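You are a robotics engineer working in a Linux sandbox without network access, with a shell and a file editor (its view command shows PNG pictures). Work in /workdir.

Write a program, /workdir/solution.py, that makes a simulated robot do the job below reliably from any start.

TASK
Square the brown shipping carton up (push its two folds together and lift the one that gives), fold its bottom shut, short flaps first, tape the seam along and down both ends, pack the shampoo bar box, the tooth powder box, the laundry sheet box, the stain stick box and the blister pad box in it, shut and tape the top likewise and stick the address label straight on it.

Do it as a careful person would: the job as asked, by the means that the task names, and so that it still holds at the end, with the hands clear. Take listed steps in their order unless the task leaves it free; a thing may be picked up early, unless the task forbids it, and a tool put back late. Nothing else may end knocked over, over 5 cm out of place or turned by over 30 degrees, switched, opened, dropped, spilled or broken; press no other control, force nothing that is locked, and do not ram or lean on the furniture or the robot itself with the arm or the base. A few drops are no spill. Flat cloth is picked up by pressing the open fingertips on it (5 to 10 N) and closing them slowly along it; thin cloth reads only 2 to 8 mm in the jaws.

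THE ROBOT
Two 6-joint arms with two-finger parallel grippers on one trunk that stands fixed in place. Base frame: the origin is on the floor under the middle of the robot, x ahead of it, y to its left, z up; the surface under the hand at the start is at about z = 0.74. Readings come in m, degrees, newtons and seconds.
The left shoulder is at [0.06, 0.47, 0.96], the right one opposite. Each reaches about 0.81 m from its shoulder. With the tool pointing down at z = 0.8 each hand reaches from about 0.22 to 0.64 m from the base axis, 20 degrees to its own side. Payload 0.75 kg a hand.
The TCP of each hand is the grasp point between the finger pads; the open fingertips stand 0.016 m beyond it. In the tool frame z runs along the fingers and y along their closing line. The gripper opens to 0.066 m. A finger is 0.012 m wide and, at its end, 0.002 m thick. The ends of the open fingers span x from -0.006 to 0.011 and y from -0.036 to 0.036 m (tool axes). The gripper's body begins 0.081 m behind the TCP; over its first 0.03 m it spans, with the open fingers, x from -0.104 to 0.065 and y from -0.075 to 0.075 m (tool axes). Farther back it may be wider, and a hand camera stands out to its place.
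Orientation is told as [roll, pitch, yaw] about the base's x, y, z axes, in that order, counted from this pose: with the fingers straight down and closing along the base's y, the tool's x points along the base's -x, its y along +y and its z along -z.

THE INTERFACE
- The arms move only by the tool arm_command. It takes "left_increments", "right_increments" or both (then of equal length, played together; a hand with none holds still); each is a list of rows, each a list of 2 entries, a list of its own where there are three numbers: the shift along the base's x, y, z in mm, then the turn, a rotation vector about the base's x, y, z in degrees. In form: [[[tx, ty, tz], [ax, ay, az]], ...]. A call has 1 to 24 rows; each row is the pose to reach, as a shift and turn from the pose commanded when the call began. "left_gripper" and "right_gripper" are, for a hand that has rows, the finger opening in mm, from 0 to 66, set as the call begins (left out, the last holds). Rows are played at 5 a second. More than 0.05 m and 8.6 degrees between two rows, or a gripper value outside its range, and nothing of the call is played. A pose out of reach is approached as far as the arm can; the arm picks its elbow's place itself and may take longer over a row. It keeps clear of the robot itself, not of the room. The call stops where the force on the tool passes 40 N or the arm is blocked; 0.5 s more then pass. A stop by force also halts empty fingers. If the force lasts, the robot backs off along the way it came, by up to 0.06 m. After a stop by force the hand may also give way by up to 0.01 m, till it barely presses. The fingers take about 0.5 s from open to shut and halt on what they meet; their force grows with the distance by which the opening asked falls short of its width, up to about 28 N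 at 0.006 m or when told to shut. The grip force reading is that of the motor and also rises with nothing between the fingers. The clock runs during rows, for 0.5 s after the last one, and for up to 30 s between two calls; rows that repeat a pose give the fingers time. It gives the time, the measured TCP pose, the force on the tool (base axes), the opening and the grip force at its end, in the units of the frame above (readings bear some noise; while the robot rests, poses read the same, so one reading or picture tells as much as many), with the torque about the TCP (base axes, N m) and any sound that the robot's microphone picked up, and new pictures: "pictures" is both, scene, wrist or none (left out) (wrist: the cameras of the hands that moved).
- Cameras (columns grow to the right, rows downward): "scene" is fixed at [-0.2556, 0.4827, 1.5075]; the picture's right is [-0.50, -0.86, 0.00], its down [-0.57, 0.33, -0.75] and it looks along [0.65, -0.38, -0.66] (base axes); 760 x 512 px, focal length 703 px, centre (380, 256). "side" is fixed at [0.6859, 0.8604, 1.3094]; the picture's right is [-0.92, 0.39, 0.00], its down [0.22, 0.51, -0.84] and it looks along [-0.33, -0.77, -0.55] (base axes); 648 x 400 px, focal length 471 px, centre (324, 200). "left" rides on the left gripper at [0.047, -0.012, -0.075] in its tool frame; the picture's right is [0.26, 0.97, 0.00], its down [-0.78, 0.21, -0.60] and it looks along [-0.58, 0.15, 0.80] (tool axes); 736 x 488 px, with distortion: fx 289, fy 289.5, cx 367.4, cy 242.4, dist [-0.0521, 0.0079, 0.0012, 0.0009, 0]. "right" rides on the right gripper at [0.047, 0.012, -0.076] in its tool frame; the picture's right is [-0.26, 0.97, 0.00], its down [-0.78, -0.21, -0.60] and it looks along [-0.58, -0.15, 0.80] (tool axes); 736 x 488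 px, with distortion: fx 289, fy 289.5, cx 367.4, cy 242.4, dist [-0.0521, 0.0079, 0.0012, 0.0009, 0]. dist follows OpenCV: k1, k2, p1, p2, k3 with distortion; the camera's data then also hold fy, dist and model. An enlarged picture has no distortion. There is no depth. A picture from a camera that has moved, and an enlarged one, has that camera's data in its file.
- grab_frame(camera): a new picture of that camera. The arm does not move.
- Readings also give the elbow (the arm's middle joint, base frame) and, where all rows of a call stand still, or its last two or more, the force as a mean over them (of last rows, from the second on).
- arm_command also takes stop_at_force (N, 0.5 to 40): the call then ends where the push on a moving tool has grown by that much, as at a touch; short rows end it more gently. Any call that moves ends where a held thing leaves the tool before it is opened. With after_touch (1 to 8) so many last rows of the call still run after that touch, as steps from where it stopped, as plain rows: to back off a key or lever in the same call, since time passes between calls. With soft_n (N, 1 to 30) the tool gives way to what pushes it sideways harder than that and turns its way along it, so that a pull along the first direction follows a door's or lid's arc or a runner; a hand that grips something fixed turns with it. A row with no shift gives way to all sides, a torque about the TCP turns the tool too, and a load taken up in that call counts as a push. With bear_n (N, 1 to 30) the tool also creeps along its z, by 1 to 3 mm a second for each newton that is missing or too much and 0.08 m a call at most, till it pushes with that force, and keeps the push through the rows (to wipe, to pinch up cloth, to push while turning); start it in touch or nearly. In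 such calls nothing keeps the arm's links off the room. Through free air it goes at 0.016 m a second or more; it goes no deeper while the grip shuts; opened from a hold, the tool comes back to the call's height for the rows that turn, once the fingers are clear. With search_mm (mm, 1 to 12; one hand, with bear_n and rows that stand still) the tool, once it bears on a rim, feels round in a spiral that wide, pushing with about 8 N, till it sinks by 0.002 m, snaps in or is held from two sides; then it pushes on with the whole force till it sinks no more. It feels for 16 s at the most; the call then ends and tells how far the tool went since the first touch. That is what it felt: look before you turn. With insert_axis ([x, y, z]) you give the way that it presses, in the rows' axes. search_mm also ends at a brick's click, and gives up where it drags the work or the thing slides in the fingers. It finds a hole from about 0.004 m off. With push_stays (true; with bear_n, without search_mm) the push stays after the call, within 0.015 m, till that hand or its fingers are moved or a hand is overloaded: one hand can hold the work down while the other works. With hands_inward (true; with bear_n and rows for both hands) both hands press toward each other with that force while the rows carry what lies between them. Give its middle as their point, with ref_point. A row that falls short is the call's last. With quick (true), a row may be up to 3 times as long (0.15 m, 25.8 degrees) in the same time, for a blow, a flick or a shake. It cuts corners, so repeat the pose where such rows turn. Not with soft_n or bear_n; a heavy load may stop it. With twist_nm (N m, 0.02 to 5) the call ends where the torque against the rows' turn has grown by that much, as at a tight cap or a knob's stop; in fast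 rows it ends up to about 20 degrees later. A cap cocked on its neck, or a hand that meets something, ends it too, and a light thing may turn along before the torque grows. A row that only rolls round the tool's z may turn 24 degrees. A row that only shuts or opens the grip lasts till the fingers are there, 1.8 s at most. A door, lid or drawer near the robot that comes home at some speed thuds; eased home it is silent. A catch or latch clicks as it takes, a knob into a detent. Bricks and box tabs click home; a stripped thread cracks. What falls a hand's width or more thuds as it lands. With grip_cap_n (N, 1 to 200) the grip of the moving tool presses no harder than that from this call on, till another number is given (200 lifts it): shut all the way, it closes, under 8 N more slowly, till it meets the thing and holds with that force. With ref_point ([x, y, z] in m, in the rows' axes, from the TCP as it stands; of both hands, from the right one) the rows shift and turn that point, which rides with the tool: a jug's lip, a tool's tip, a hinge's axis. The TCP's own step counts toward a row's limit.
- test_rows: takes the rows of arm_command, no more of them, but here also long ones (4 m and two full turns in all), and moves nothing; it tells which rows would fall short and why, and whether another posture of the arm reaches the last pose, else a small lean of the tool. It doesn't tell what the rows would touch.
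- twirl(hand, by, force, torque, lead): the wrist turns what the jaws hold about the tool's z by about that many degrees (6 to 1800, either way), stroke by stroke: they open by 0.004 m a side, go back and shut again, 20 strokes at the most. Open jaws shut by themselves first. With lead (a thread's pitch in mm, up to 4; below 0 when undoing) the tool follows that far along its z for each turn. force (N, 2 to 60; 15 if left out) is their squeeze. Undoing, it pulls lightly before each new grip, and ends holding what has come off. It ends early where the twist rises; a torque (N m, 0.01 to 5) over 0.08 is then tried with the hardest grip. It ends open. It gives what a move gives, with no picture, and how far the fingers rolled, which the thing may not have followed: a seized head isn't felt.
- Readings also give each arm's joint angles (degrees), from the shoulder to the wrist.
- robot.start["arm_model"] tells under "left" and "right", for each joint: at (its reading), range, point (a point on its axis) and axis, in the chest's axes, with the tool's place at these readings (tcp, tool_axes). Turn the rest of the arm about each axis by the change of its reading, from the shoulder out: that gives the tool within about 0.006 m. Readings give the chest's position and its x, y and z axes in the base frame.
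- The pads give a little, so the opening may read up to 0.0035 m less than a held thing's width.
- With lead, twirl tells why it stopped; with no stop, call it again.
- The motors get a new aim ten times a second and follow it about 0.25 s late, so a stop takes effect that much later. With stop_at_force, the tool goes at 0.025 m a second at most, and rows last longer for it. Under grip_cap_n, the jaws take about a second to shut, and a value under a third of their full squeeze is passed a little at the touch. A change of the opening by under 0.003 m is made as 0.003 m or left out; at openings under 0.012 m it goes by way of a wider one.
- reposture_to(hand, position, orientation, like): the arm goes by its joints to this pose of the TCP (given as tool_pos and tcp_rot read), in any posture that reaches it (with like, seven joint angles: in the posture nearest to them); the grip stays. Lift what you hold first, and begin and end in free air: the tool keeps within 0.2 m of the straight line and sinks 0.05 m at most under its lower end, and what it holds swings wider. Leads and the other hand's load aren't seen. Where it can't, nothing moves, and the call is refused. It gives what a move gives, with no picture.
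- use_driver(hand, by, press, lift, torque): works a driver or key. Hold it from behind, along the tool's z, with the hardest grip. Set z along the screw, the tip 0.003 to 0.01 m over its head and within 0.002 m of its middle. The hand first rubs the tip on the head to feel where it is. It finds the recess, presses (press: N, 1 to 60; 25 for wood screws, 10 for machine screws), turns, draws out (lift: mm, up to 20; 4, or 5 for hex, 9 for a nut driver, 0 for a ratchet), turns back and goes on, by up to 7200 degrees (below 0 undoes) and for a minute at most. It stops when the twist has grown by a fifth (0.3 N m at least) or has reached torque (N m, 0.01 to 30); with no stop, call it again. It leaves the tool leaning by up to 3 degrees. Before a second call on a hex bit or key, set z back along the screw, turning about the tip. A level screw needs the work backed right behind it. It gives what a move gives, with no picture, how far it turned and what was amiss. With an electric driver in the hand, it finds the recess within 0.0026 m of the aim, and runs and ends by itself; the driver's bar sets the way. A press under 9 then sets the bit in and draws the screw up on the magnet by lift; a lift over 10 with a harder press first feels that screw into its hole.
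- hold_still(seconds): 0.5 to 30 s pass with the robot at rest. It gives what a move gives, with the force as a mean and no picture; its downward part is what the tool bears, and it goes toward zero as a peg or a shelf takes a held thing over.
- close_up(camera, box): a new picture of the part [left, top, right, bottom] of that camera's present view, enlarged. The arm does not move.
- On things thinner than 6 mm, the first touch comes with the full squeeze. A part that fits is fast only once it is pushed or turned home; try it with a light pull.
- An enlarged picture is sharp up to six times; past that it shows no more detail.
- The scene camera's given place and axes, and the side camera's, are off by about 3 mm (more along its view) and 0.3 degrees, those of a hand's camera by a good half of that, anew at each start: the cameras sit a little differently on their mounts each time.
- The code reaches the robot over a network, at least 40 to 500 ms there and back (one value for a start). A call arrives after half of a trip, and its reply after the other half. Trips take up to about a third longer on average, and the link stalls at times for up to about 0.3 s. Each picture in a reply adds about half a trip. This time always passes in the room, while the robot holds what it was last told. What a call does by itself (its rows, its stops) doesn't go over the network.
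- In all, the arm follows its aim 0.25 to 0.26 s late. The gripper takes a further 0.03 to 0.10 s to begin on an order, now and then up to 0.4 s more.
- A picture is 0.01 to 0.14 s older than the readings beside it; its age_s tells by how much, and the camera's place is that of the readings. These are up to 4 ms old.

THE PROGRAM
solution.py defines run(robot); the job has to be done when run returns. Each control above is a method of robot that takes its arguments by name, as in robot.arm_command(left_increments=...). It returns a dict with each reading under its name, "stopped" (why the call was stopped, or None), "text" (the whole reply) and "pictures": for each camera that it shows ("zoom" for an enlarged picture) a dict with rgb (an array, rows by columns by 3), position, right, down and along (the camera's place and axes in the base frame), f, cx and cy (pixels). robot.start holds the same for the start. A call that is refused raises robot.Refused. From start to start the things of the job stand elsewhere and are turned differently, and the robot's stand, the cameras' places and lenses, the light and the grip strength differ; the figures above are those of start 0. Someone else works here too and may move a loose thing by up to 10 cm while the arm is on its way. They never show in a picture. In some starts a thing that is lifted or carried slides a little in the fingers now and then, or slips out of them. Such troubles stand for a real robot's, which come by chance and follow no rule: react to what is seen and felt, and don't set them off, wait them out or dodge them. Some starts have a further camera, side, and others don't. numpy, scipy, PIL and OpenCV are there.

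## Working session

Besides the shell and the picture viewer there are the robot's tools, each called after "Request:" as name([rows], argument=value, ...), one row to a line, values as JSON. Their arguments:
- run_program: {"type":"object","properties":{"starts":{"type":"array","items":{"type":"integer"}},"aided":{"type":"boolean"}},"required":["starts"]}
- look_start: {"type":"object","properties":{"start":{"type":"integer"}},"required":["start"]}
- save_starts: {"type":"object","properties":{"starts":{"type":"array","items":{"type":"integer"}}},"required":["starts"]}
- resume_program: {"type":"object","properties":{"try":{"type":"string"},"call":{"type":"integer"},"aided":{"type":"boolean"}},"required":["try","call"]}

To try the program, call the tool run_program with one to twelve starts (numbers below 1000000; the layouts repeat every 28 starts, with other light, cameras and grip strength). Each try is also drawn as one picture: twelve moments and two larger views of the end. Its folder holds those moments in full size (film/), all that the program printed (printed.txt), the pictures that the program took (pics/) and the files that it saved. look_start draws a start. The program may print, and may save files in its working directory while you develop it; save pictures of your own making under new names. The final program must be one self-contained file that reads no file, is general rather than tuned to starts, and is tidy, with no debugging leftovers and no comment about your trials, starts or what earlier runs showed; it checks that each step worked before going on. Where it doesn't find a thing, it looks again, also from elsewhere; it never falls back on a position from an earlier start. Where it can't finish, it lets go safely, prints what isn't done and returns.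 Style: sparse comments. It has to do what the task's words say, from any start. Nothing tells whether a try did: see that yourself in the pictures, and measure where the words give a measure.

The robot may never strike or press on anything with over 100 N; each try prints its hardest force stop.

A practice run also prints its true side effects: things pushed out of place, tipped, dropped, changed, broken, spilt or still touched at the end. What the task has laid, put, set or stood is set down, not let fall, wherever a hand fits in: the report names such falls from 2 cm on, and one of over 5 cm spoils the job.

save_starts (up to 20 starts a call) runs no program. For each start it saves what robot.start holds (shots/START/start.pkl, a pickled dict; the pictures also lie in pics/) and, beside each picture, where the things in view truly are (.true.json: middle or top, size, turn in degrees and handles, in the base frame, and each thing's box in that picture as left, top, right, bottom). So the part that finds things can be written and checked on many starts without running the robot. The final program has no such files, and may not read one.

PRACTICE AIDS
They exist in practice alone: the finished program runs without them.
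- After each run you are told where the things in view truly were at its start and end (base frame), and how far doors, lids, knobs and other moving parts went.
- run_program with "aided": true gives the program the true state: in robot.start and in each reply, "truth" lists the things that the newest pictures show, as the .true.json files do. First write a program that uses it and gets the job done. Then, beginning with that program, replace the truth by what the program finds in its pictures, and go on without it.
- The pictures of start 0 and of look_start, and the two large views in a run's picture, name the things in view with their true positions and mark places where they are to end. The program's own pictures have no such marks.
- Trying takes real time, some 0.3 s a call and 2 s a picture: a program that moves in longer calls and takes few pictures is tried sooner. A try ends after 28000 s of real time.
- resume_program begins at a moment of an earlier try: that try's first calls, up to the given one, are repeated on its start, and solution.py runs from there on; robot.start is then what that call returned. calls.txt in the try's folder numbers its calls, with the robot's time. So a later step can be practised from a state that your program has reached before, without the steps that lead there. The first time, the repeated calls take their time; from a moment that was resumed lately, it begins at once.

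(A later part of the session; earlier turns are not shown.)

```bash
cd /workdir && cat src/a_base.py src/b_arm.py src/d_robot.py
```

```text
"""Erects a flat carton, tapes its bottom, packs five boxes, tapes its top and labels it."""
from contextlib import suppress
from functools import cached_property, partial
from itertools import cycle, islice

import cv2
import numpy as np
from scipy.spatial import cKDTree
from scipy.spatial.transform import Rotation

X, Y, Z = np.eye(3)
TOOL0 = np.diag([-1.0, 1.0, -1.0])
HANDS = ("left", "right")
TABLE = 0.74


def vec(*a):
    return np.array(a, float)


def unit(v):
    v = np.asarray(v, float)
    return v / (np.linalg.norm(v) + 1e-12)


def norm(v):
    return float(np.linalg.norm(v))


def grid(*axes):
    return np.stack(np.meshgrid(*axes, indexing="ij"), -1).reshape(-1, len(axes))


def sincos(degrees):
    return np.sin(np.radians(degrees)), np.cos(np.radians(degrees))


def rot(axis, degrees):
    return from_rotvec(unit(axis) * degrees)


def rotvec(R):
    return Rotation.from_matrix(R).as_rotvec(degrees=True)


def from_rotvec(v):
    return cv2.Rodrigues(np.radians(np.array(v, float)))[0]


def wrap(a, period=360.0):
    return (a + period / 2) % period - period / 2


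def heading(v):
    return float(np.degrees(np.arctan2(v[1], v[0])))


def toward(azimuth, dip=0.0):
    a, d = np.radians([azimuth, dip])
    return vec(np.cos(a) * np.cos(d), np.sin(a) * np.cos(d), -np.sin(d))


class Pose:
    def __init__(self, p, R=None):
        self.p = np.array(p, float)
        self.R = np.eye(3) if R is None else np.array(R, float)

    @property
    def yaw(self):
        return heading(self.R[:, 0])

    def __matmul__(self, o):
        if isinstance(o, Pose):
            return Pose(self.p + self.R @ o.p, self.R @ o.R)
        return np.asarray(o, float) @ self.R.T + self.p

    def inv(self):
        return Pose(-self.R.T @ self.p, self.R.T)

    def moved(self, d):
        return Pose(self.p + d, self.R)

    def turned(self, axis, degrees, about=None):
        R = rot(axis, degrees)
        c = self.p if about is None else np.asarray(about, float)
        return Pose(c + R @ (self.p - c), R @ self.R)

    def blend(self, o, s):
        return Pose(self.p + s * (o.p - self.p), from_rotvec(s * rotvec(o.R @ self.R.T)) @ self.R)

    def gap(self, o):
        return norm(o.p - self.p), norm(rotvec(o.R @ self.R.T))


def level(x, y, z, yaw):
    return Pose((x, y, z), rot(Z, yaw))


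def aim(fingers, closing):
    """Tool axes with z along `fingers` and y as near to `closing` as can be."""
    z = unit(fingers)
    y = unit(np.asarray(closing, float) - z * np.dot(closing, z))
    return np.column_stack([np.cross(y, z), y, z])


def from_rpy(rpy):
    return Rotation.from_euler("xyz", rpy, degrees=True).as_matrix() @ TOOL0


def to_rpy(R):
    return Rotation.from_matrix(R @ TOOL0).as_euler("xyz", degrees=True)


class Block:
    """A cuboid."""

    CORNERS = grid(*[(-0.5, 0.5)] * 3)

    def __init__(self, pose, size):
        self.pose, self.size = pose if isinstance(pose, Pose) else Pose(pose), np.array(size, float)

    def at(self, frame):
        return Block(frame @ self.pose, self.size)

    def distance(self, points):
        d = np.abs((points - self.pose.p) @ self.pose.R) - self.size / 2
        return np.linalg.norm(np.maximum(d, 0), axis=-1) + np.minimum(d.max(-1), 0)

    def corners(self):
        return self.pose @ (self.CORNERS * self.size)
class Chain:
    """One arm's kinematics, taken from the robot's own description."""

    def __init__(self, model, chest):
        keep = [0, 1, 3, 4, 5, 6]
        self.at = np.array(model["at"])[keep]
        self.range = np.array(model["range"])[keep]
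        self.point = np.array(model["point"])[keep] + chest
        self.axis = np.array([unit(a) for a in np.array(model["axis"])[keep]])
        self.tool = Pose(np.array(model["tcp"]) + chest, Rotation.from_matrix(np.array(model["tool_axes"]).T).as_matrix())
        self.shoulder, elbow, wrist = self.point[1], self.point[2], self.point[4]
        self.upper, self.fore, self.hand = norm(elbow - self.shoulder), norm(wrist - elbow), norm(self.tool.p - wrist)
        self.side = self.axis[0][2]
        self.crank = np.degrees(np.arccos((elbow - self.shoulder)[2] / self.upper))
        self.crank *= np.sign(np.dot(elbow - self.shoulder, toward(self.side * self.at[0])))
        self.crank -= self.at[1]

    def solve(self, pose, near=None):
        """Joint angles for a tool pose and their margin to the limits (degrees; below 0: out of reach)."""
        w = pose.p - self.hand * pose.R[:, 2] - self.shoulder
        azimuth, d = heading(w), norm(w)
        c = (d * d - self.upper ** 2 - self.fore ** 2) / (2 * self.upper * self.fore)
        bend = np.degrees(np.arccos(np.clip(c, -1, 0.99)))
        lean = np.degrees(np.arctan2(np.hypot(w[0], w[1]), w[2]))
        lean -= np.degrees(np.arctan2(self.fore * np.sin(np.radians(bend)), self.upper + self.fore * np.cos(np.radians(bend))))
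        local = (rot(Z, azimuth) @ rot(Y, lean + bend)).T @ pose.R
        b = np.degrees(np.arccos(np.clip(local[2, 2], -1, 1)))
        a = heading(local[:, 2])
        if near is not None and b < 1.5:
            a, b = self.side * near[3], b * np.cos(np.radians(a - self.side * near[3]))
        best = None
        for roll, pitch in ((a, b), (wrap(a + 180), -b)):
            spin = heading(((rot(Z, roll) @ rot(Y, pitch)).T @ local)[:, 0])
            q = vec(self.side * azimuth, lean - self.crank, bend + self.crank, self.side * roll, pitch, self.side * spin)
            if near is not None:
                q[[3, 5]] = near[[3, 5]] + wrap(q[[3, 5]] - near[[3, 5]])
            cost = -pitch if near is None else np.abs(q - near)[3:].sum()
            if best is None or cost < best[0]:
                best = cost, q
        q = best[1]
        margin = min((q - self.range[:, 0]).min(), (self.range[:, 1] - q).min(), (self.upper + self.fore - d) * 400)
        return q, margin

    def links(self, q):
        """A point and the axis of each joint, and the tool pose."""
        p, R, points, axes = vec(0, 0, 0), np.eye(3), [], []
        for k in range(6):
            points.append(p + R @ self.point[k])
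            axes.append(R @ self.axis[k])
            R = R @ rot(self.axis[k], q[k] - self.at[k])
            p = points[k] - R @ self.point[k]
        return np.array(points), np.array(axes), Pose(p, R) @ self.tool

    def forward(self, q):
        return self.links(q)[2]

    def jacobian(self, q):
        points, axes, tool = self.links(q)
        return np.vstack([np.cross(axes, tool.p - points).T, axes.T])

    def torques(self, q, loads=()):
        """Joint torques of the arm's own weight and of loads (force, place in the tool frame)."""
        points, axes, tool = self.links(q)
        forces = [(1, -7.8 * Z, (points[1] + points[2]) / 2), (2, -8.8 * Z, (points[2] + points[4]) / 2), (5, -7.8 * Z, tool @ vec(0, 0, -0.1))]
        forces += [(5, f, tool @ p) for f, p in loads]
        return sum((np.cross(p - points, f) * axes).sum(1) * (np.arange(6) <= last) for last, f, p in forces)


BODY = np.vstack([grid((-0.018, 0.018), np.linspace(-0.076, 0.076, 5), (-0.075, -0.1)), grid([-0.104], (-0.022, 0.022), [-0.095]),
                  grid([-0.113], (-0.022, 0.022), [-0.118]), grid([-0.075], (-0.022, 0.022), (-0.09, -0.138)),
                  grid([0.064], (-0.022, 0.022), (-0.072, -0.095)), grid((-0.035, 0.035), (-0.035, 0.035), (-0.15, -0.21))])
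PLATFORM = Block((-0.2, 0, 0.44), (0.76, 1.6, 0.8))


def fingers(jaws):
    shape = ((0.006, 0.002, 0.016), (0.011, 0.012, -0.01), (0.02, 0.022, -0.035))
    return np.array([(0.002 + sx * x, sy * (jaws / 2 + y), z) for sy in (-1, 1) for sx in (-1, 1) for x, y, z in shape])


def hand(azimuth, dip, roll=0.0):
    """Tool axes for fingers pointing that way. Roll 0: jaws level, the hand's high side up; 180: down."""
    z = toward(azimuth, dip)
    return rot(z, roll) @ aim(z, toward(azimuth + 90))


def tip_at(p, R, x=0.0025, y=0.0):
    return Pose(p - R @ vec(x, y, 0.016), R)


class Arm:
    """Turns true tool poses into commands that make up for sag, joint friction and encoder offsets."""

    FRICTION = vec(0.15, 0.22, 0.33, 0.22, 0.18, 0.14)
    LOADED_FRICTION = vec(0, 0.08, 0.02, 0, 0, 0)
    SAG = vec(0.85, 0.15, 0.14, 0.62, 0.35, 1.0)
    FLEX = vec(0, 0.03, 0.1, 0.5, 0.1, 0)

    def __init__(self, name, start):
        self.name = name
        self.chain = Chain(start["arm_model"][name], np.array(start["chest position"], float))
        self.foot = Block(self.chain.shoulder - 0.07 * Z, (0.2, 0.16, 0.12))
        self.offset, self.drift, self.bias, self.way = np.zeros((4, 6))
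        self.push, self.point = vec(0, 0, 0), vec(0, 0, 0.016)
        self.empty()
        self.read(start)
        self.resume()

    def read(self, reply):
        self.told = Pose(reply[self.name + "_tool_pos"], from_rpy(reply[self.name + "_tcp_rot"]))
        self.q = self.chain.solve(self.told, np.delete(reply[self.name + "_joint angles"], 2))[0]
        self.width, self.force = reply[self.name + "_gripper_width"], np.array(reply[self.name + "_ft_force"], float)

    def empty(self):
        self.cargo, self.load, self.held = None, [], []

    def strain(self, q):
        return self.chain.torques(q, self.load + [(-self.push, self.point)])

    def true_joints(self, q):
        return q + self.offset + self.FLEX * self.strain(q)

    @property
    def pose(self):
        return self.chain.forward(self.true_joints(self.q))

    def let_be(self):
        """Take the place where the tool stands as its goal."""
        self.goal, self.aim = self.pose, self.q.copy()

    def resume(self):
        """Start anew from the command that holds the arm where it is."""
        self.let_be()
        self.sent = self.chain.forward(self.q - self.SAG * self.strain(self.q) - self.drift)

    def command(self, pose):
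        q = self.chain.solve(pose, self.aim + self.offset)[0] - self.offset
        weight = self.strain(q)
        q -= self.FLEX * weight
        step = q - self.aim
        self.way = np.clip(self.way + step / 0.04, -1, 1)
        self.bias *= np.exp(-np.abs(step).max() / 40)
        self.goal, self.aim = pose, q
        band = self.FRICTION + self.LOADED_FRICTION * np.abs(weight)
        low, high = self.chain.range.T
        return self.chain.forward(np.clip(q - self.SAG * weight + band * self.way - self.drift - self.bias, low + 1, high - 1))

    def learn(self):
        """Put what the free arm is off by down to the model."""
        off = np.clip(self.q - self.aim, -1, 1)
        self.drift, self.bias = np.clip(self.drift + 0.35 * off, -1, 1), np.clip(self.bias + 0.65 * off, -1, 1)
        self.aim = self.q.copy()

    def ease(self, poses):
        """The least margin of these poses to the joints' limits and to a straight wrist (degrees)."""
        return min(min(margin, q[4] - 6) for q, margin in map(self.chain.solve, poses))

    def drawn_in(self, pose, margin=4):
        """The pose, brought toward the shoulder as far as it takes to reach it."""
        way = unit((self.chain.shoulder - pose.p) * (1, 1, 0))
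        return next((p for p in (pose.moved(d * way) for d in np.arange(0, 0.2, 0.01)) if self.chain.solve(p)[1] > margin), pose)

    def in_sight(self):
        """The corners of each finger and of what they hold, as the hand's camera has them before it."""
        shape = ((0.009, 0.006, 0.019), (0.014, 0.016, -0.01), (0.03, 0.029, -0.048))
        finger = np.array([(0.002 + sx * x, self.width / 2 + dy, z) for sx in (-1, 1) for x, y, z in shape for dy in (-0.003, y)])
        return [finger, finger * (1, -1, 1), *[Block(b.pose, b.size + 0.01).corners() for b in self.held]]

    def room(self, pose, jaws, blocks):
        """How far the hand, its load and the forearm stay from the blocks (m), and the joints from their limits (degrees)."""
        q, margin = self.chain.solve(pose)
        if margin < 0:
            return 0, margin
        joints = self.chain.links(q)[0]
        points = np.vstack([np.linspace(joints[4], joints[2], 6), pose @ np.vstack([BODY, fingers(jaws), *[b.corners() for b in self.held]])])
        gaps = np.min([b.distance(points) for b in [*blocks, PLATFORM, self.foot]], 0)
        return min(gaps[:6].min() - 0.04, gaps[6:].min(), points[6:6 + len(BODY), 2].min() - TABLE), min(margin, q[4] - 6)

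    @property
    def tip(self):
        return self.pose @ self.point

    @property
    def lag(self):
        return self.goal.p - self.pose.p
class Trouble(Exception):
    """A step did not work."""


def each(value):
    return dict.fromkeys(HANDS, value)


class Machine:
    """Moves both arms."""

    def __init__(self, robot):
        self.robot = robot
        self.arms = {name: Arm(name, robot.start) for name in HANDS}
        self.left, self.right = self.arms.values()
        self.stopped, self.rips = None, 0

    def obstacles(self):
        return []

    def touch_with(self, left, right=None):
        self.left.point, self.right.point = vec(*left), vec(*(right or left))

    def move(self, left=None, right=None, speed=0.15, turn=37.0, grip=None, push=None, rest=0, may_stop=False, **options):
        """Take the hands along their poses, leg by leg in step (m/s, degrees/s). By hand: grip in mm, push in N at the end."""
        grip = dict(grip or {})
        push = {name: (self.arms[name].push, np.zeros(3) + force) for name, force in (push or {}).items()}
        paths = {name: [] for name in [*grip, *push]}
        paths.update({name: [p] if isinstance(p, Pose) else list(p) for name, p in zip(HANDS, (left, right)) if p is not None})
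        legs = max(1, *map(len, paths.values()))
        for name, path in paths.items():
            path.insert(0, self.arms[name].goal)
            path += [path[-1]] * (legs + 1 - len(path))
        gaps = np.array([[path[k].gap(path[k + 1]) for k in range(legs)] for path in paths.values()])
        marks = np.r_[0, np.cumsum((gaps / (0.2 * vec(speed, turn))).max((0, 2)) + 1e-6)]
        marks *= max([1] + [norm(b - a) / 3 / marks[-1] for a, b in push.values()])
        tail = min(0.25 * marks[-1], 0.3) if marks[-1] > 0.5 else 0
        times = np.linspace(0, marks[-1] - tail, int(np.ceil(marks[-1] - tail - 1e-3)) + 1)[1:].tolist()
        times += [marks[-1]] * (rest + (tail > 0 or not times))
        arms = [self.arms[name] for name in paths]
        rows = [[arm.sent for arm in arms]]
        for time in times:
            s = np.interp(time, marks, np.arange(legs + 1))
            k = min(int(s), legs - 1)
            for name, (old, new) in push.items():
                self.arms[name].push = old + (new - old) * time / marks[-1]
            last, row = rows[-1], [arm.command(paths[arm.name][k].blend(paths[arm.name][k + 1], s - k)) for arm in arms]
            parts = int(max((a.gap(b) / vec(0.048, 8.4)).max() for a, b in zip(last, row))) + 1
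            rows += [[a.blend(b, (n + 1) / parts) for a, b in zip(last, row)] for n in range(parts)]
        for first in range(1, len(rows), 24):
            call = dict(options)
            for arm, poses in zip(arms, zip(*rows[first:first + 24])):
                call[arm.name + "_increments"] = [[(1000 * (p.p - arm.sent.p)).tolist(), rotvec(p.R @ arm.sent.R.T).tolist()] for p in poses]
                arm.sent = poses[-1]
                if arm.name in grip:
                    call[arm.name + "_gripper"] = float(grip.pop(arm.name))
            reply = self.robot.arm_command(**call)
            self.stopped = reply.get("stopped") or ("out of reach" if "out of reach" in reply["text"] else None)
            self.rips += "rip" in str(reply.get("heard"))
            for arm in self.arms.values():
                arm.read(reply)
                if self.stopped:
                    arm.push = vec(0, 0, 0)
                    arm.resume()
            if self.stopped and may_stop:
                return False
            if self.stopped:
                raise Trouble(f"the arms were stopped: {self.stopped}")
        return True

    def both(self, pairs, **options):
        """Move both hands at the card. It may slip off a finger on the way."""
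        for _ in range(2):
            if self.move(*zip(*pairs), may_stop=True, **options):
                return
            if "left the tool" not in self.stopped:
                raise Trouble(f"the arms were stopped: {self.stopped}")
            pairs = pairs[-1:]
        self.move(*zip(*pairs), **options)

    def settle(self, *arms, within=0.0008, tries=1):
        """Bring free hands exactly to their goals."""
        for _ in range(tries):
            off = [arm for arm in arms if norm(arm.lag) > within]
            for arm in off:
                arm.learn()
            if off:
                self.move(**{arm.name: arm.goal for arm in off})

    def feel(self, *arms, first=0.006, reach=0.02, step=0.003):
        """Step the hands down until each is held up."""
        free = {arm: (arm.goal, arm.tip[2]) for arm in arms}
        for far in np.arange(first, reach + step / 2, step):
            self.move(**{arm.name: pose.moved(-far * Z) for arm, (pose, _) in free.items()}, speed=0.025)
            free = {arm: start for arm, start in free.items() if far - (start[1] - arm.tip[2]) < 0.0025}
            if not free:
                return True
        return False

    def route(self, arm, goal):
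        """The way by the joints to a pose or to joint angles, arched over what is in the way."""
        here = arm.chain.solve(arm.goal, arm.aim + arm.offset)[0]
        there = arm.chain.solve(goal)[0] if isinstance(goal, Pose) else goal
        steps, blocks, arches = np.linspace(0, 1, 25), self.obstacles(), []
        path = [arm.chain.forward(here + s * (there - here)) for s in steps]
        path = [p.moved(max(0, min(path[0].p[2], path[-1].p[2]) - p.p[2]) * Z) for p in path]
        need = min(0.025, *(arm.room(p, arm.width, blocks)[0] - 0.002 for p in (path[0], path[-1])))
        for height in np.arange(0, 0.2, 0.04):
            arch = [p.moved(height * min(1, 5 * s, 5 - 5 * s) * Z) for p, s in zip(path, steps)]
            arches.append((min(arm.room(p, arm.width, blocks)[0] for p in arch[1:-1]) - 0.02 * height, arch))
            if arches[-1][0] + 0.02 * height >= need:
                break
        return max(arches, key=lambda a: a[0])[1][1:]

    def swing(self, left=None, right=None, **options):
        paths = {name: self.route(self.arms[name], goal) for name, goal in zip(HANDS, (left, right)) if goal is not None}
        return self.move(**paths, **{"speed": 0.2, **options})
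```

```bash
cd /workdir && cat src/h_watch.py src/j_square.py src/o_job.py
```

```text
class Watching(Machine):
    """Keeps track of where things are."""

    def __init__(self, robot):
        super().__init__(robot)
        self.fixed = {name: View(p, name) for name, p in robot.start["pictures"].items() if name in ("scene", "side")}
        self.tables, self.mounts, self.boxes, self.zones = {}, {}, {}, []
        self.flat = self.carton = self.gun = self.label = None

    def obstacles(self, but=None):
        skip = but, self.left.cargo, self.right.cargo
        blocks = [box for name, box in self.boxes.items() if name not in skip]
        if self.gun and "gun" not in skip:
            blocks += [b.at(self.gun) for b in GUN_HULL]
        if self.label:
            blocks.append(FEEDER.at(self.label))
        if self.carton:
            blocks.append(self.carton.hull())
        return blocks

    def picture(self, name, at=None, half=0.25):
        """A hand camera's view, or a fixed camera's, enlarged round a place."""
        whole, box = self.fixed.get(name), None
        if whole and at is not None:
            span = whole.size / whole.size[1] * whole.f[0] * half / norm(whole.pose.p - at)
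            box = np.clip(whole.project(at) + np.outer((-1, 1), span), 0, whole.size).astype(int)
        if box is not None and np.ptp(box, axis=0).min() > 30:
            view = View(self.robot.close_up(camera=name, box=box.ravel().tolist())["pictures"]["zoom"], name)
        else:
            view = View(self.robot.grab_frame(camera=name)["pictures"][name], name)
        if not whole:
            arm = self.arms[name]
            view.q, view.mount, view.slack = arm.q.copy(), arm.told.inv() @ view.told, 20
            view.pose, view.hidden = arm.pose @ view.mount, [arm.pose @ points for points in arm.in_sight()]
        if self.mounts:
            view.pose, view.slack = view.pose @ self.mounts[name], 2
        view.table = self.tables[name] if name in self.tables else table_colour([view])
        return view

    def look(self, at=None, half=0.25, hands=HANDS):
        return [self.picture(name, at, half) for name in (*self.fixed, *hands)]

    def past_carton(self, views):
        """The views, with the carton blanked out."""
        for view in views if self.carton else ():
            view.hidden.append(self.carton.hull().corners())
        return views

    def facing(self, arm, eye, at):
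        """A handy pose at `eye` from which the hand's camera sees a place."""
        def cost(pose):
            q, margin = arm.chain.solve(pose)
            return np.abs(q - arm.q).max() - 20 * min(margin, q[4] - 10, 20) - 2e4 * min(arm.room(pose, 0.066, blocks)[0], 0.03)

        d, blocks = unit(at - eye), self.obstacles()
        return min((Pose(eye, rot(d, roll) @ aim(d, X) @ rot(Y, 17)) for roll in range(0, 360, 30)), key=cost)

    def watch(self, at, find, what, hands=HANDS, offset=(-0.06, 0.28, 0.21), half=0.25):
        """Look at a place with the hands drawn back to their sides, and again from elsewhere if `find` gives nothing."""
        for k, shift in enumerate(((0, 0, 0), (0.07, 0.03, 0.05), (-0.05, -0.06, 0.1))):
            eyes = {name: at + (vec(*offset) + shift) * (1, 1 if name == "left" else -1, 1) for name in hands}
            self.swing(**{name: self.facing(self.arms[name], eye, at) for name, eye in eyes.items()},
                       grip={name: 66 for name in hands if not self.arms[name].cargo}, rest=1)
            found = find(self.look(at, half + 0.12 * k, hands))
            if found:
                return found
        raise Trouble(f"{what} is not to be seen where it should be")

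    def see_flat(self):
        self.flat = self.watch(self.flat.p if self.flat else vec(0.42, 0, TABLE), find_flat, "the flat carton", offset=(-0.06, 0.22, 0.26), half=0.3)
        return self.flat

    def see_carton(self, guess=None, **looseness):
        self.carton = guess = (guess or self.carton).resting()
        self.carton = self.watch(guess.pose.p, lambda views: find_carton(views, guess, **looseness), "the carton")
        return self.carton

    def glance(self, **looseness):
        """Check on the carton without moving the hands."""
        self.carton = find_carton(self.look(self.carton.pose.p), self.carton, **looseness) or self.carton
        return self.carton

    def see_gun(self):
        self.gun = self.watch(self.gun.p, lambda views: find_gun(self.past_carton(views), self.gun), "the tape gun", ["right"], (-0.1, 0.02, 0.22), 0.2)

    def see_label(self):
        self.label = self.watch(self.label.p, lambda views: find_label(views[-1:], self.label) or find_label(views, self.label),
                                "the label", ["right"], (-0.08, 0, 0.15), 0.12)

    def learn_arms(self):
        """Look at the flat carton from several postures to learn where the hands truly are."""
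        self.mounts = {}
        self.flat = find_flat(self.look(hands=())) or self.see_flat()
        views = self.look(hands=())
        for x, y, z, roll in ((0.33, 0.14, 0.96, -30), (0.27, 0.32, 0.94, -100), (0.47, 0.28, 0.94, -95), (0.52, 0.38, 0.94, 105)):
            eyes = [(vec(x, side * y, z), unit(self.flat.p - vec(x, side * y, z)), side * roll) for side in (1, -1)]
            self.swing(*[Pose(p, rot(d, spin) @ aim(d, np.cross(Z, d)) @ rot(Y, 17)) for p, d, spin in eyes], rest=1)
            for name, arm in self.arms.items():
                arm.learn()
                views.append(self.picture(name))
        fit = next((fit for fit in (calibrate(views, self.arms, self.flat, reach) for reach in (45, 70, 30)) if fit[3] > 0.25), None)
        if not fit:
            raise Trouble("the pictures of the flat carton don't agree")
        self.flat, offsets, self.mounts, _ = fit
        self.tables = {name: table_colour([v for v in views if v.name == name]) for name in self.mounts}
        for name, arm in self.arms.items():
            arm.offset = offsets[name]
            arm.let_be()

    def chart_table(self, views):
        """Note where a box may be put."""
        spots = Plan.spots(TABLE)
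        self.edge, end = find_table(views, max(box.corners()[:, 1].max() for box in self.boxes.values()) + 0.01)
        self.bare = Plan.evidence(views, weigh((range(DARK), -1), ([BARE], 1)), TABLE) > 0.3
        for box in self.boxes.values():
            self.bare |= box.distance(spots) < 0.02
        along, across, _ = (self.edge.inv() @ spots).transpose(2, 0, 1)
        self.bare &= (along > 0) & (across < end - 0.015)

    def survey(self):
        """Find the table's edge, the boxes, the tape gun and the label."""
        views, found = self.look(hands=()), {}
        finders = {"tape gun": find_gun, "label": find_label, **{name: partial(find_box, name=name) for name in BOXES}}
        for k, (left, right) in enumerate((((0.3, 0.36), (0.33, -0.28)), ((0.48, 0.28), (0.46, -0.42)), ((0.48, 0.5), (0.3, -0.5)), ((0.44, 0.12), (0.44, -0.16)))):
            self.swing(*[Pose((*p, 1.03), hand(0, 90)) for p in (left, right)], rest=1)
            views += [self.picture(name) for name in HANDS]
            if k:
                found = {name: found.get(name) or find(views) for name, find in finders.items()}
                if all(found.values()):
                    self.gun, self.label, self.boxes = found.pop("tape gun"), found.pop("label"), found
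                    return self.chart_table(views)
        raise Trouble("not found: " + ", ".join(name for name in found if not found[name]))
# The left hand's dip, the right fingertip's rise and the push, taken in turn till the carton opens.
SQUARING = (71, 0, 14), (66, -0.001, 16), (75, 0.0007, 16), (69, -0.0017, 15)


class Squaring(Handling):
    def choose_place(self):
        """The work place, where the carton can turn clear of the gun, and where the flat carton should lie for squaring."""
        x, gun = max(0.37, self.edge.p[0] + 0.102), [b.at(self.gun) for b in GUN_HULL]
        y = next((y for y in np.arange(max(x - 0.41, 0) / 2, 0.1, 0.01) if min(b.distance(vec(x, y, GUN_LEVEL)) for b in gun) > 0.168), 0.1)
        self.place = level(x, y, TABLE, -90)
        spots = [level(x, y, TABLE, -90) for y in np.arange(0, 0.16, 0.005)]
        self.berth = next((spot for spot in spots if self.lies_well(spot.moved((0.01, -0.012, 0)))), spots[-1])

    def lies_well(self, flat):
        rim = np.vstack([grid([0.2], np.linspace(-HALF, HALF, 9), [0.02]), grid([0.235], (-0.03, 0, 0.03), [0.02])])
        clear = min(b.at(self.gun).distance(flat @ rim).min() for b in GUN_HULL) > 0.008
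        return clear and abs(wrap(flat.yaw + 90)) < 9 and abs(flat.p[0] - self.place.p[0]) < 0.035 and -0.03 < flat.p[1] < self.place.p[1] + 0.1

    def make_room(self):
        """Put aside the boxes that are in the carton's way or that the left hand can't take as they lie."""
        self.choose_place()
        for _ in range(12):
            if self.zones:
                self.find_boxes()
            end = self.flat if self.lies_well(self.flat) else self.berth
            self.zones = [FLAT.at(self.flat.blend(end, s)) for s in (0, 0.25, 0.5, 0.75, 1)]
            self.zones += [Block((-0.22, 0, 0), (0.05, 0.09, 0.1)).at(end), Block((0, 0, 0), (0.33, 0.33, 0.1)).at(self.place)]
            amiss = [name for name, box in self.boxes.items()
                     if min(zone.distance(footprint(box)).min() for zone in self.zones) < 0.004 or not self.handy(name, box)]
            if not self.put_aside(amiss):
                return

    def drag(self, flat, goal):
        """Press a fingertip of each hand on the flat carton and slide it toward the goal."""
        end = flat.blend(goal, 50 / max(50, flat.gap(goal)[1]))
        pressing = lambda arm, p: tip_at(p, hand(heading(p - arm.chain.shoulder), 77), 0.0075)
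        spots = grid(np.linspace(-0.175, 0.175, 11), np.linspace(-0.105, 0.105, 7), [0.008])
        ends = np.array([flat @ spots, flat.blend(end, 0.5) @ spots, end @ spots])
        ease = [np.array([min(arm.ease([pressing(arm, p) for p in way]), 20, 500 * (way[:, 0].min() - max(self.edge.p[0] + 0.01, 0.27))) for way in ends.swapaxes(0, 1)])
                - 30 * np.abs(spots[:, 1]) for arm in self.arms.values()]
        apart = (ends[:, :, None, 1] - ends[:, None, :, 1]).min(0)
        worth = np.minimum(np.minimum.outer(*ease), 200 * (apart - 0.15)) + 10 * apart
        chosen = spots[list(np.unravel_index(worth.argmax(), worth.shape))]
        at = lambda s, up=0.0: [pressing(arm, flat.blend(end, s) @ p + up * Z) for arm, p in zip(self.arms.values(), chosen)]
        self.touch_with((0.0075, 0, 0.016))
        self.swing(*at(0, 0.08), grip=each(0))
        self.move(*at(0, 0.012), speed=0.1)
        self.settle(self.left, self.right, within=0.002)
        self.feel(self.left, self.right, first=0.012, reach=0.027)
        chosen[:, 2] = [arm.tip[2] - TABLE for arm in self.arms.values()]
        pulls = {name: 2 * unit(end @ p - flat @ p) - 5 * Z for name, p in zip(HANDS, chosen)}
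        self.move(*at(0), push=pulls)
        self.both([at(s) for s in np.linspace(0, 1, 7)[1:]], speed=0.06)
        self.move(push=each(0))
        self.move(*at(1, 0.06))
        self.flat = end

    def slide_flat(self):
        for _ in range(5):
            if self.lies_well(self.see_flat()) or np.all(np.array(self.flat.gap(self.berth)) < (0.008, 3)):
                return
            self.drag(self.flat, self.berth)
        raise Trouble("the flat carton can't be slid to the work place")

    def square(self, flat, over=137):
        """Push the folds together, lift the right one, and bend the corners well past square so that they stay open."""
        left, right, e, jaws = self.left, self.right, flat.R[:, 0], 0.022
        self.touch_with((0.0075, 0, 0.016), (0.0025, -jaws / 2, 0.016))
        stop = lambda p, dip=66: tip_at(p, hand(flat.yaw, dip, 180), 0.0075)
        hook = lambda p, dip=76: tip_at(p, hand(flat.yaw + 180, dip, 90), 0.0025, -jaws / 2)
        arc = lambda angle: SHORT * (sincos(angle)[1] * e + sincos(angle)[0] * Z)
        heel, toe = flat @ vec(-(LONG + SHORT) / 2, 0, 0.0041), flat @ vec((LONG + SHORT) / 2, 0, 0.002)
        self.swing(stop(heel - 0.012 * e + 0.09 * Z), hook(toe + 0.006 * e + 0.09 * Z), grip={"left": 60, "right": 1000 * jaws})
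        self.move(stop(heel - 0.012 * e + 0.012 * Z), hook(toe + 0.006 * e + 0.018 * Z), speed=0.1)
        self.settle(left, right, within=0.002)
        seen = find_flat(self.look(flat.p, 0.3))
        if seen and norm(seen.p - flat.p) > 0.015:
            raise Trouble("the flat carton has been moved")
        self.feel(left, right, first=0.012, reach=0.03)
        heel[2], toe[2] = left.tip[2], right.tip[2] + 0.0066
        apart = lambda: (right.tip - left.tip) @ e
        # The left fingertip has to meet the lower of the two layers, or it holds the upper one down.
        for dip, rise, force in islice(self.squaring, 3):
            low = heel + 0.01 * (sincos(dip)[1] - sincos(66)[1]) * Z
            self.move(stop(low - 0.012 * e + 0.0015 * Z, dip), hook(toe + 0.006 * e + rise * Z), speed=0.04)
            self.settle(right, within=0.0012, tries=3)
            self.move([stop(low - 0.007 * e, dip), stop(low, dip)], hook(toe + rise * Z), speed=0.02)
            self.move(push={"left": 7 * e - 2 * Z, "right": -7 * e})
            span = apart()
            if span < LONG + SHORT - 0.008:
                raise Trouble("a finger missed the fold")
            self.move(right=hook(toe + arc(10) - arc(2)), speed=0.04, push={"left": force * e - 2 * Z, "right": -force * e})
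            if apart() > span - 0.012:
                self.move(stop(heel + 0.0005 * Z), [hook(toe + arc(t) - arc(2)) for t in (21, 31)], speed=0.05, push={"left": 6.5 * e - Z, "right": -6.5 * e})
            if apart() < span - 0.035 or right.tip[2] < toe[2] + 0.05:
                raise Trouble("a finger slipped off the fold")
            if apart() < span - 0.017:
                break
            self.move(right=[hook(toe + arc(15) - arc(2)), hook(toe + 0.002 * Z)], speed=0.06, push={"left": 2 * e, "right": -2 * e})
            self.move(push=each(0))
        else:
            raise Trouble("the carton did not open")
        shift = ((left.tip - heel) @ e) * e
        heel, pivot = heel + shift + 0.0007 * Z, toe + shift - arc(2)
        slid = lambda angle: min(0.13, (arc(31) - arc(angle)) @ e) * e
        for angles, force in ((np.linspace(31, 45, 4), 4), (np.linspace(45, 84, 7), 3)):
            self.move([stop(heel + slid(t), np.interp(t, [50, 84], [66, 58])) for t in angles[1:]],
                      [hook(pivot + slid(t) + arc(t), np.interp(t, [31, 84], [76, 70])) for t in angles[1:]],
                      speed=0.07, push={"left": force * e, "right": -force * unit(pivot + arc(angles[-1]) - heel)})
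        angle = np.degrees(np.arccos(np.clip((SHORT + apart() - span) / SHORT, -1, 1)))
        self.move(push={"right": -2 * e})
        self.feel(right, first=0.003, reach=0.015)
        pivot = right.tip - arc(angle) - 0.006 * Z
        self.move(right=hook(pivot + arc(angle), 70), speed=0.03)
        self.move(left.goal.moved(0.003 * Z - 0.02 * e), speed=0.04, push={"left": 0})
        self.move(left.goal.moved(-0.22 * left.goal.R[:, 2]))
        bent = lambda t, slack=0.0: hook(pivot + arc(t) * (1 + slack), np.interp(t, [100, over], [70, 62]))
        self.move(right=[bent(t) for t in np.linspace(angle, over, 13)[1:]], speed=0.06)
        self.move(right=[bent(t, (over - t) / 500) for t in np.linspace(over, 95, 7)[1:]], speed=0.06, push={"right": 0})
        self.move(right=[right.goal.moved(0.03 * (Z + e)), right.goal.moved(0.08 * Z + 0.06 * e)])
        return Carton(Pose(pivot - 0.1 * e, flat.R @ rot(X, 90)), 73)

    def open_carton(self):
        if not self.carton:
            self.slide_flat()
            self.see_carton(self.square(self.flat), skew=15)
        self.flat = None

    def stand(self):
        """Pinch the lying tube by its upper flap, hang it up and set it on its far flaps."""
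        arm, tube = self.right, self.carton
        if tube.standing:
            return
        upright = Carton(self.place, tube.corner).resting()
        pinches = [Pose((along, CARD / 2, FLAP - 0.016), rot(Y, lean) @ aim(-Z, -Y)) for along, lean in ((0, 30), (0, 40), (0.015, 45), (0.03, 50))]
        pinch = next((p for p in pinches if arm.ease([upright.flap(BACK, 0) @ p]) > 3), pinches[-1])
        held = lambda carton, bend: carton.flap(BACK, -bend) @ pinch
        start, back = held(tube, 18), 0.05 * tube.pose.R[:, 2]
        arm.point = vec(0, 0, 0)
        self.swing(right=start.moved(back + 0.11 * Z), grip={"right": 55})
        self.move(right=[start.moved(back - 0.016 * Z), start.moved(-0.016 * Z)], speed=0.12)
        self.move(right=start, grip={"right": 0}, speed=0.03, rest=3)
        self.carton = upright
        leg = upright.hinge(FRONT, -1) @ (FLAP * Z)
        tilted = lambda angle, bend: held(upright, bend).turned(upright.pose.R[:, 0], angle, leg)
        arch = [(start.blend(tilted(22, 16).moved(0.015 * Z), s), np.sin(np.pi * s)) for s in np.linspace(0.02, 1, 16)]
        paths = [[pose.moved(0.05 * bulge ** 0.5 * Z).turned(Z, -twist * bulge) for pose, bulge in arch] for twist in (0, 7, 14, 21)]
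        path = max(paths, key=lambda path: min(arm.ease(path), 10))
        self.move(right=[start.moved(0.02 * Z)] + path, speed=0.12, turn=25)
        self.move(right=[tilted(22, 16), tilted(11, 8), tilted(0, 0).moved(-0.001 * Z)], speed=0.06)
        self.move(grip={"right": 40}, rest=2)
        self.move(right=arm.goal.moved(0.04 * Z - 0.05 * Y))
        self.see_carton(upright, skew=8)
class Job(Packing):
    def __init__(self, robot):
        super().__init__(robot)
        self.squaring = cycle(SQUARING)
        self.gun_place, self.gun_fell, self.grip, self.label_turn = None, False, HANGING, None

    def steps(self):
        def closing(side):
            return [(f"fold the {side}'s short flaps", self.fold_short), (f"bend the {side}'s long flaps in", self.break_long),
                    (f"shut the {side}", self.shut_long), (f"tape the {side}'s first half", self.tape_half),
                    ("turn the carton", partial(self.shove, -180)), (f"tape the {side}'s second half", self.tape_half)]

        return [("learn the arms", self.learn_arms), ("find the things", self.survey), ("make room", self.make_room),
                ("square the carton up", self.open_carton), ("stand it on end", self.stand), *closing("bottom"),
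                ("lay the carton over", self.lay_over), ("set it upright", self.set_upright),
                *[(f"pack the {name} box", partial(self.pack, name)) for name in STOWAGE], *closing("top"),
                ("lay the label on", self.lay_label), ("press it down", self.press_label)]

    def open_free_hands(self, jaws):
        free = [name for name, arm in self.arms.items() if not arm.cargo]
        if free:
            self.move(grip=dict.fromkeys(free, jaws), rest=2, may_stop=True, grip_cap_n=200)

    def back_off(self):
        """Take the hands away from whatever they touch."""
        self.move(push=each(0), rest=2, may_stop=True)
        for arm in self.arms.values():
            if arm.cargo not in (None, "label") and arm.width < 0.012:
                self.gun_fell |= arm.cargo == "gun"
                arm.empty()
        self.open_free_hands(50)
        ways = []
        for arm in self.arms.values():
            back = arm.goal.moved((0.01 * Z - 0.03 * arm.goal.R[:, 2]) * (arm.goal.p[2] < 1.02))
            rise = max(np.clip(back.p[2] + 0.1, 0.98, 1.1) - back.p[2], 0)
            ways.append([back, arm.drawn_in(back.moved(rise * Z))])
        self.move(*ways, speed=0.08, may_stop=True)

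    def unload(self):
        """Put back what the hands hold."""
        for arm in self.arms.values():
            if arm.cargo == "gun":
                self.put_gun()
            if arm.cargo in self.boxes:
                self.put_down(arm, self.boxes[arm.cargo])

    def recover(self, before):
        """Free the hands and see how things stand. The carton may still be as it was before the step."""
        self.back_off()
        self.unload()
        if self.carton:
            try:
                self.see_carton(skew=15 if self.flat else 5, flaps=15, others=[before] if before else [])
            except Trouble:
                self.carton = None if self.flat else self.carton
                raise

    def attempt(self, step):
        """Gives None once the step has worked, else what went wrong last."""
        before = self.carton
        for k in range(5):
            try:
                if k:
                    self.recover(before)
                step()
                return None
            except (Trouble, self.robot.Refused) as trouble:
                why = str(trouble)
        with suppress(Trouble, self.robot.Refused):
            self.back_off()
            self.unload()
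        return why

    def work(self):
        steps = self.steps()
        for k, (_, step) in enumerate(steps):
            why = self.attempt(step)
            if why:
                print(f"Gave up: {why}. Not done:", "; ".join(what for what, _ in steps[k:]))
                return


def run(robot):
    Job(robot).work()
```

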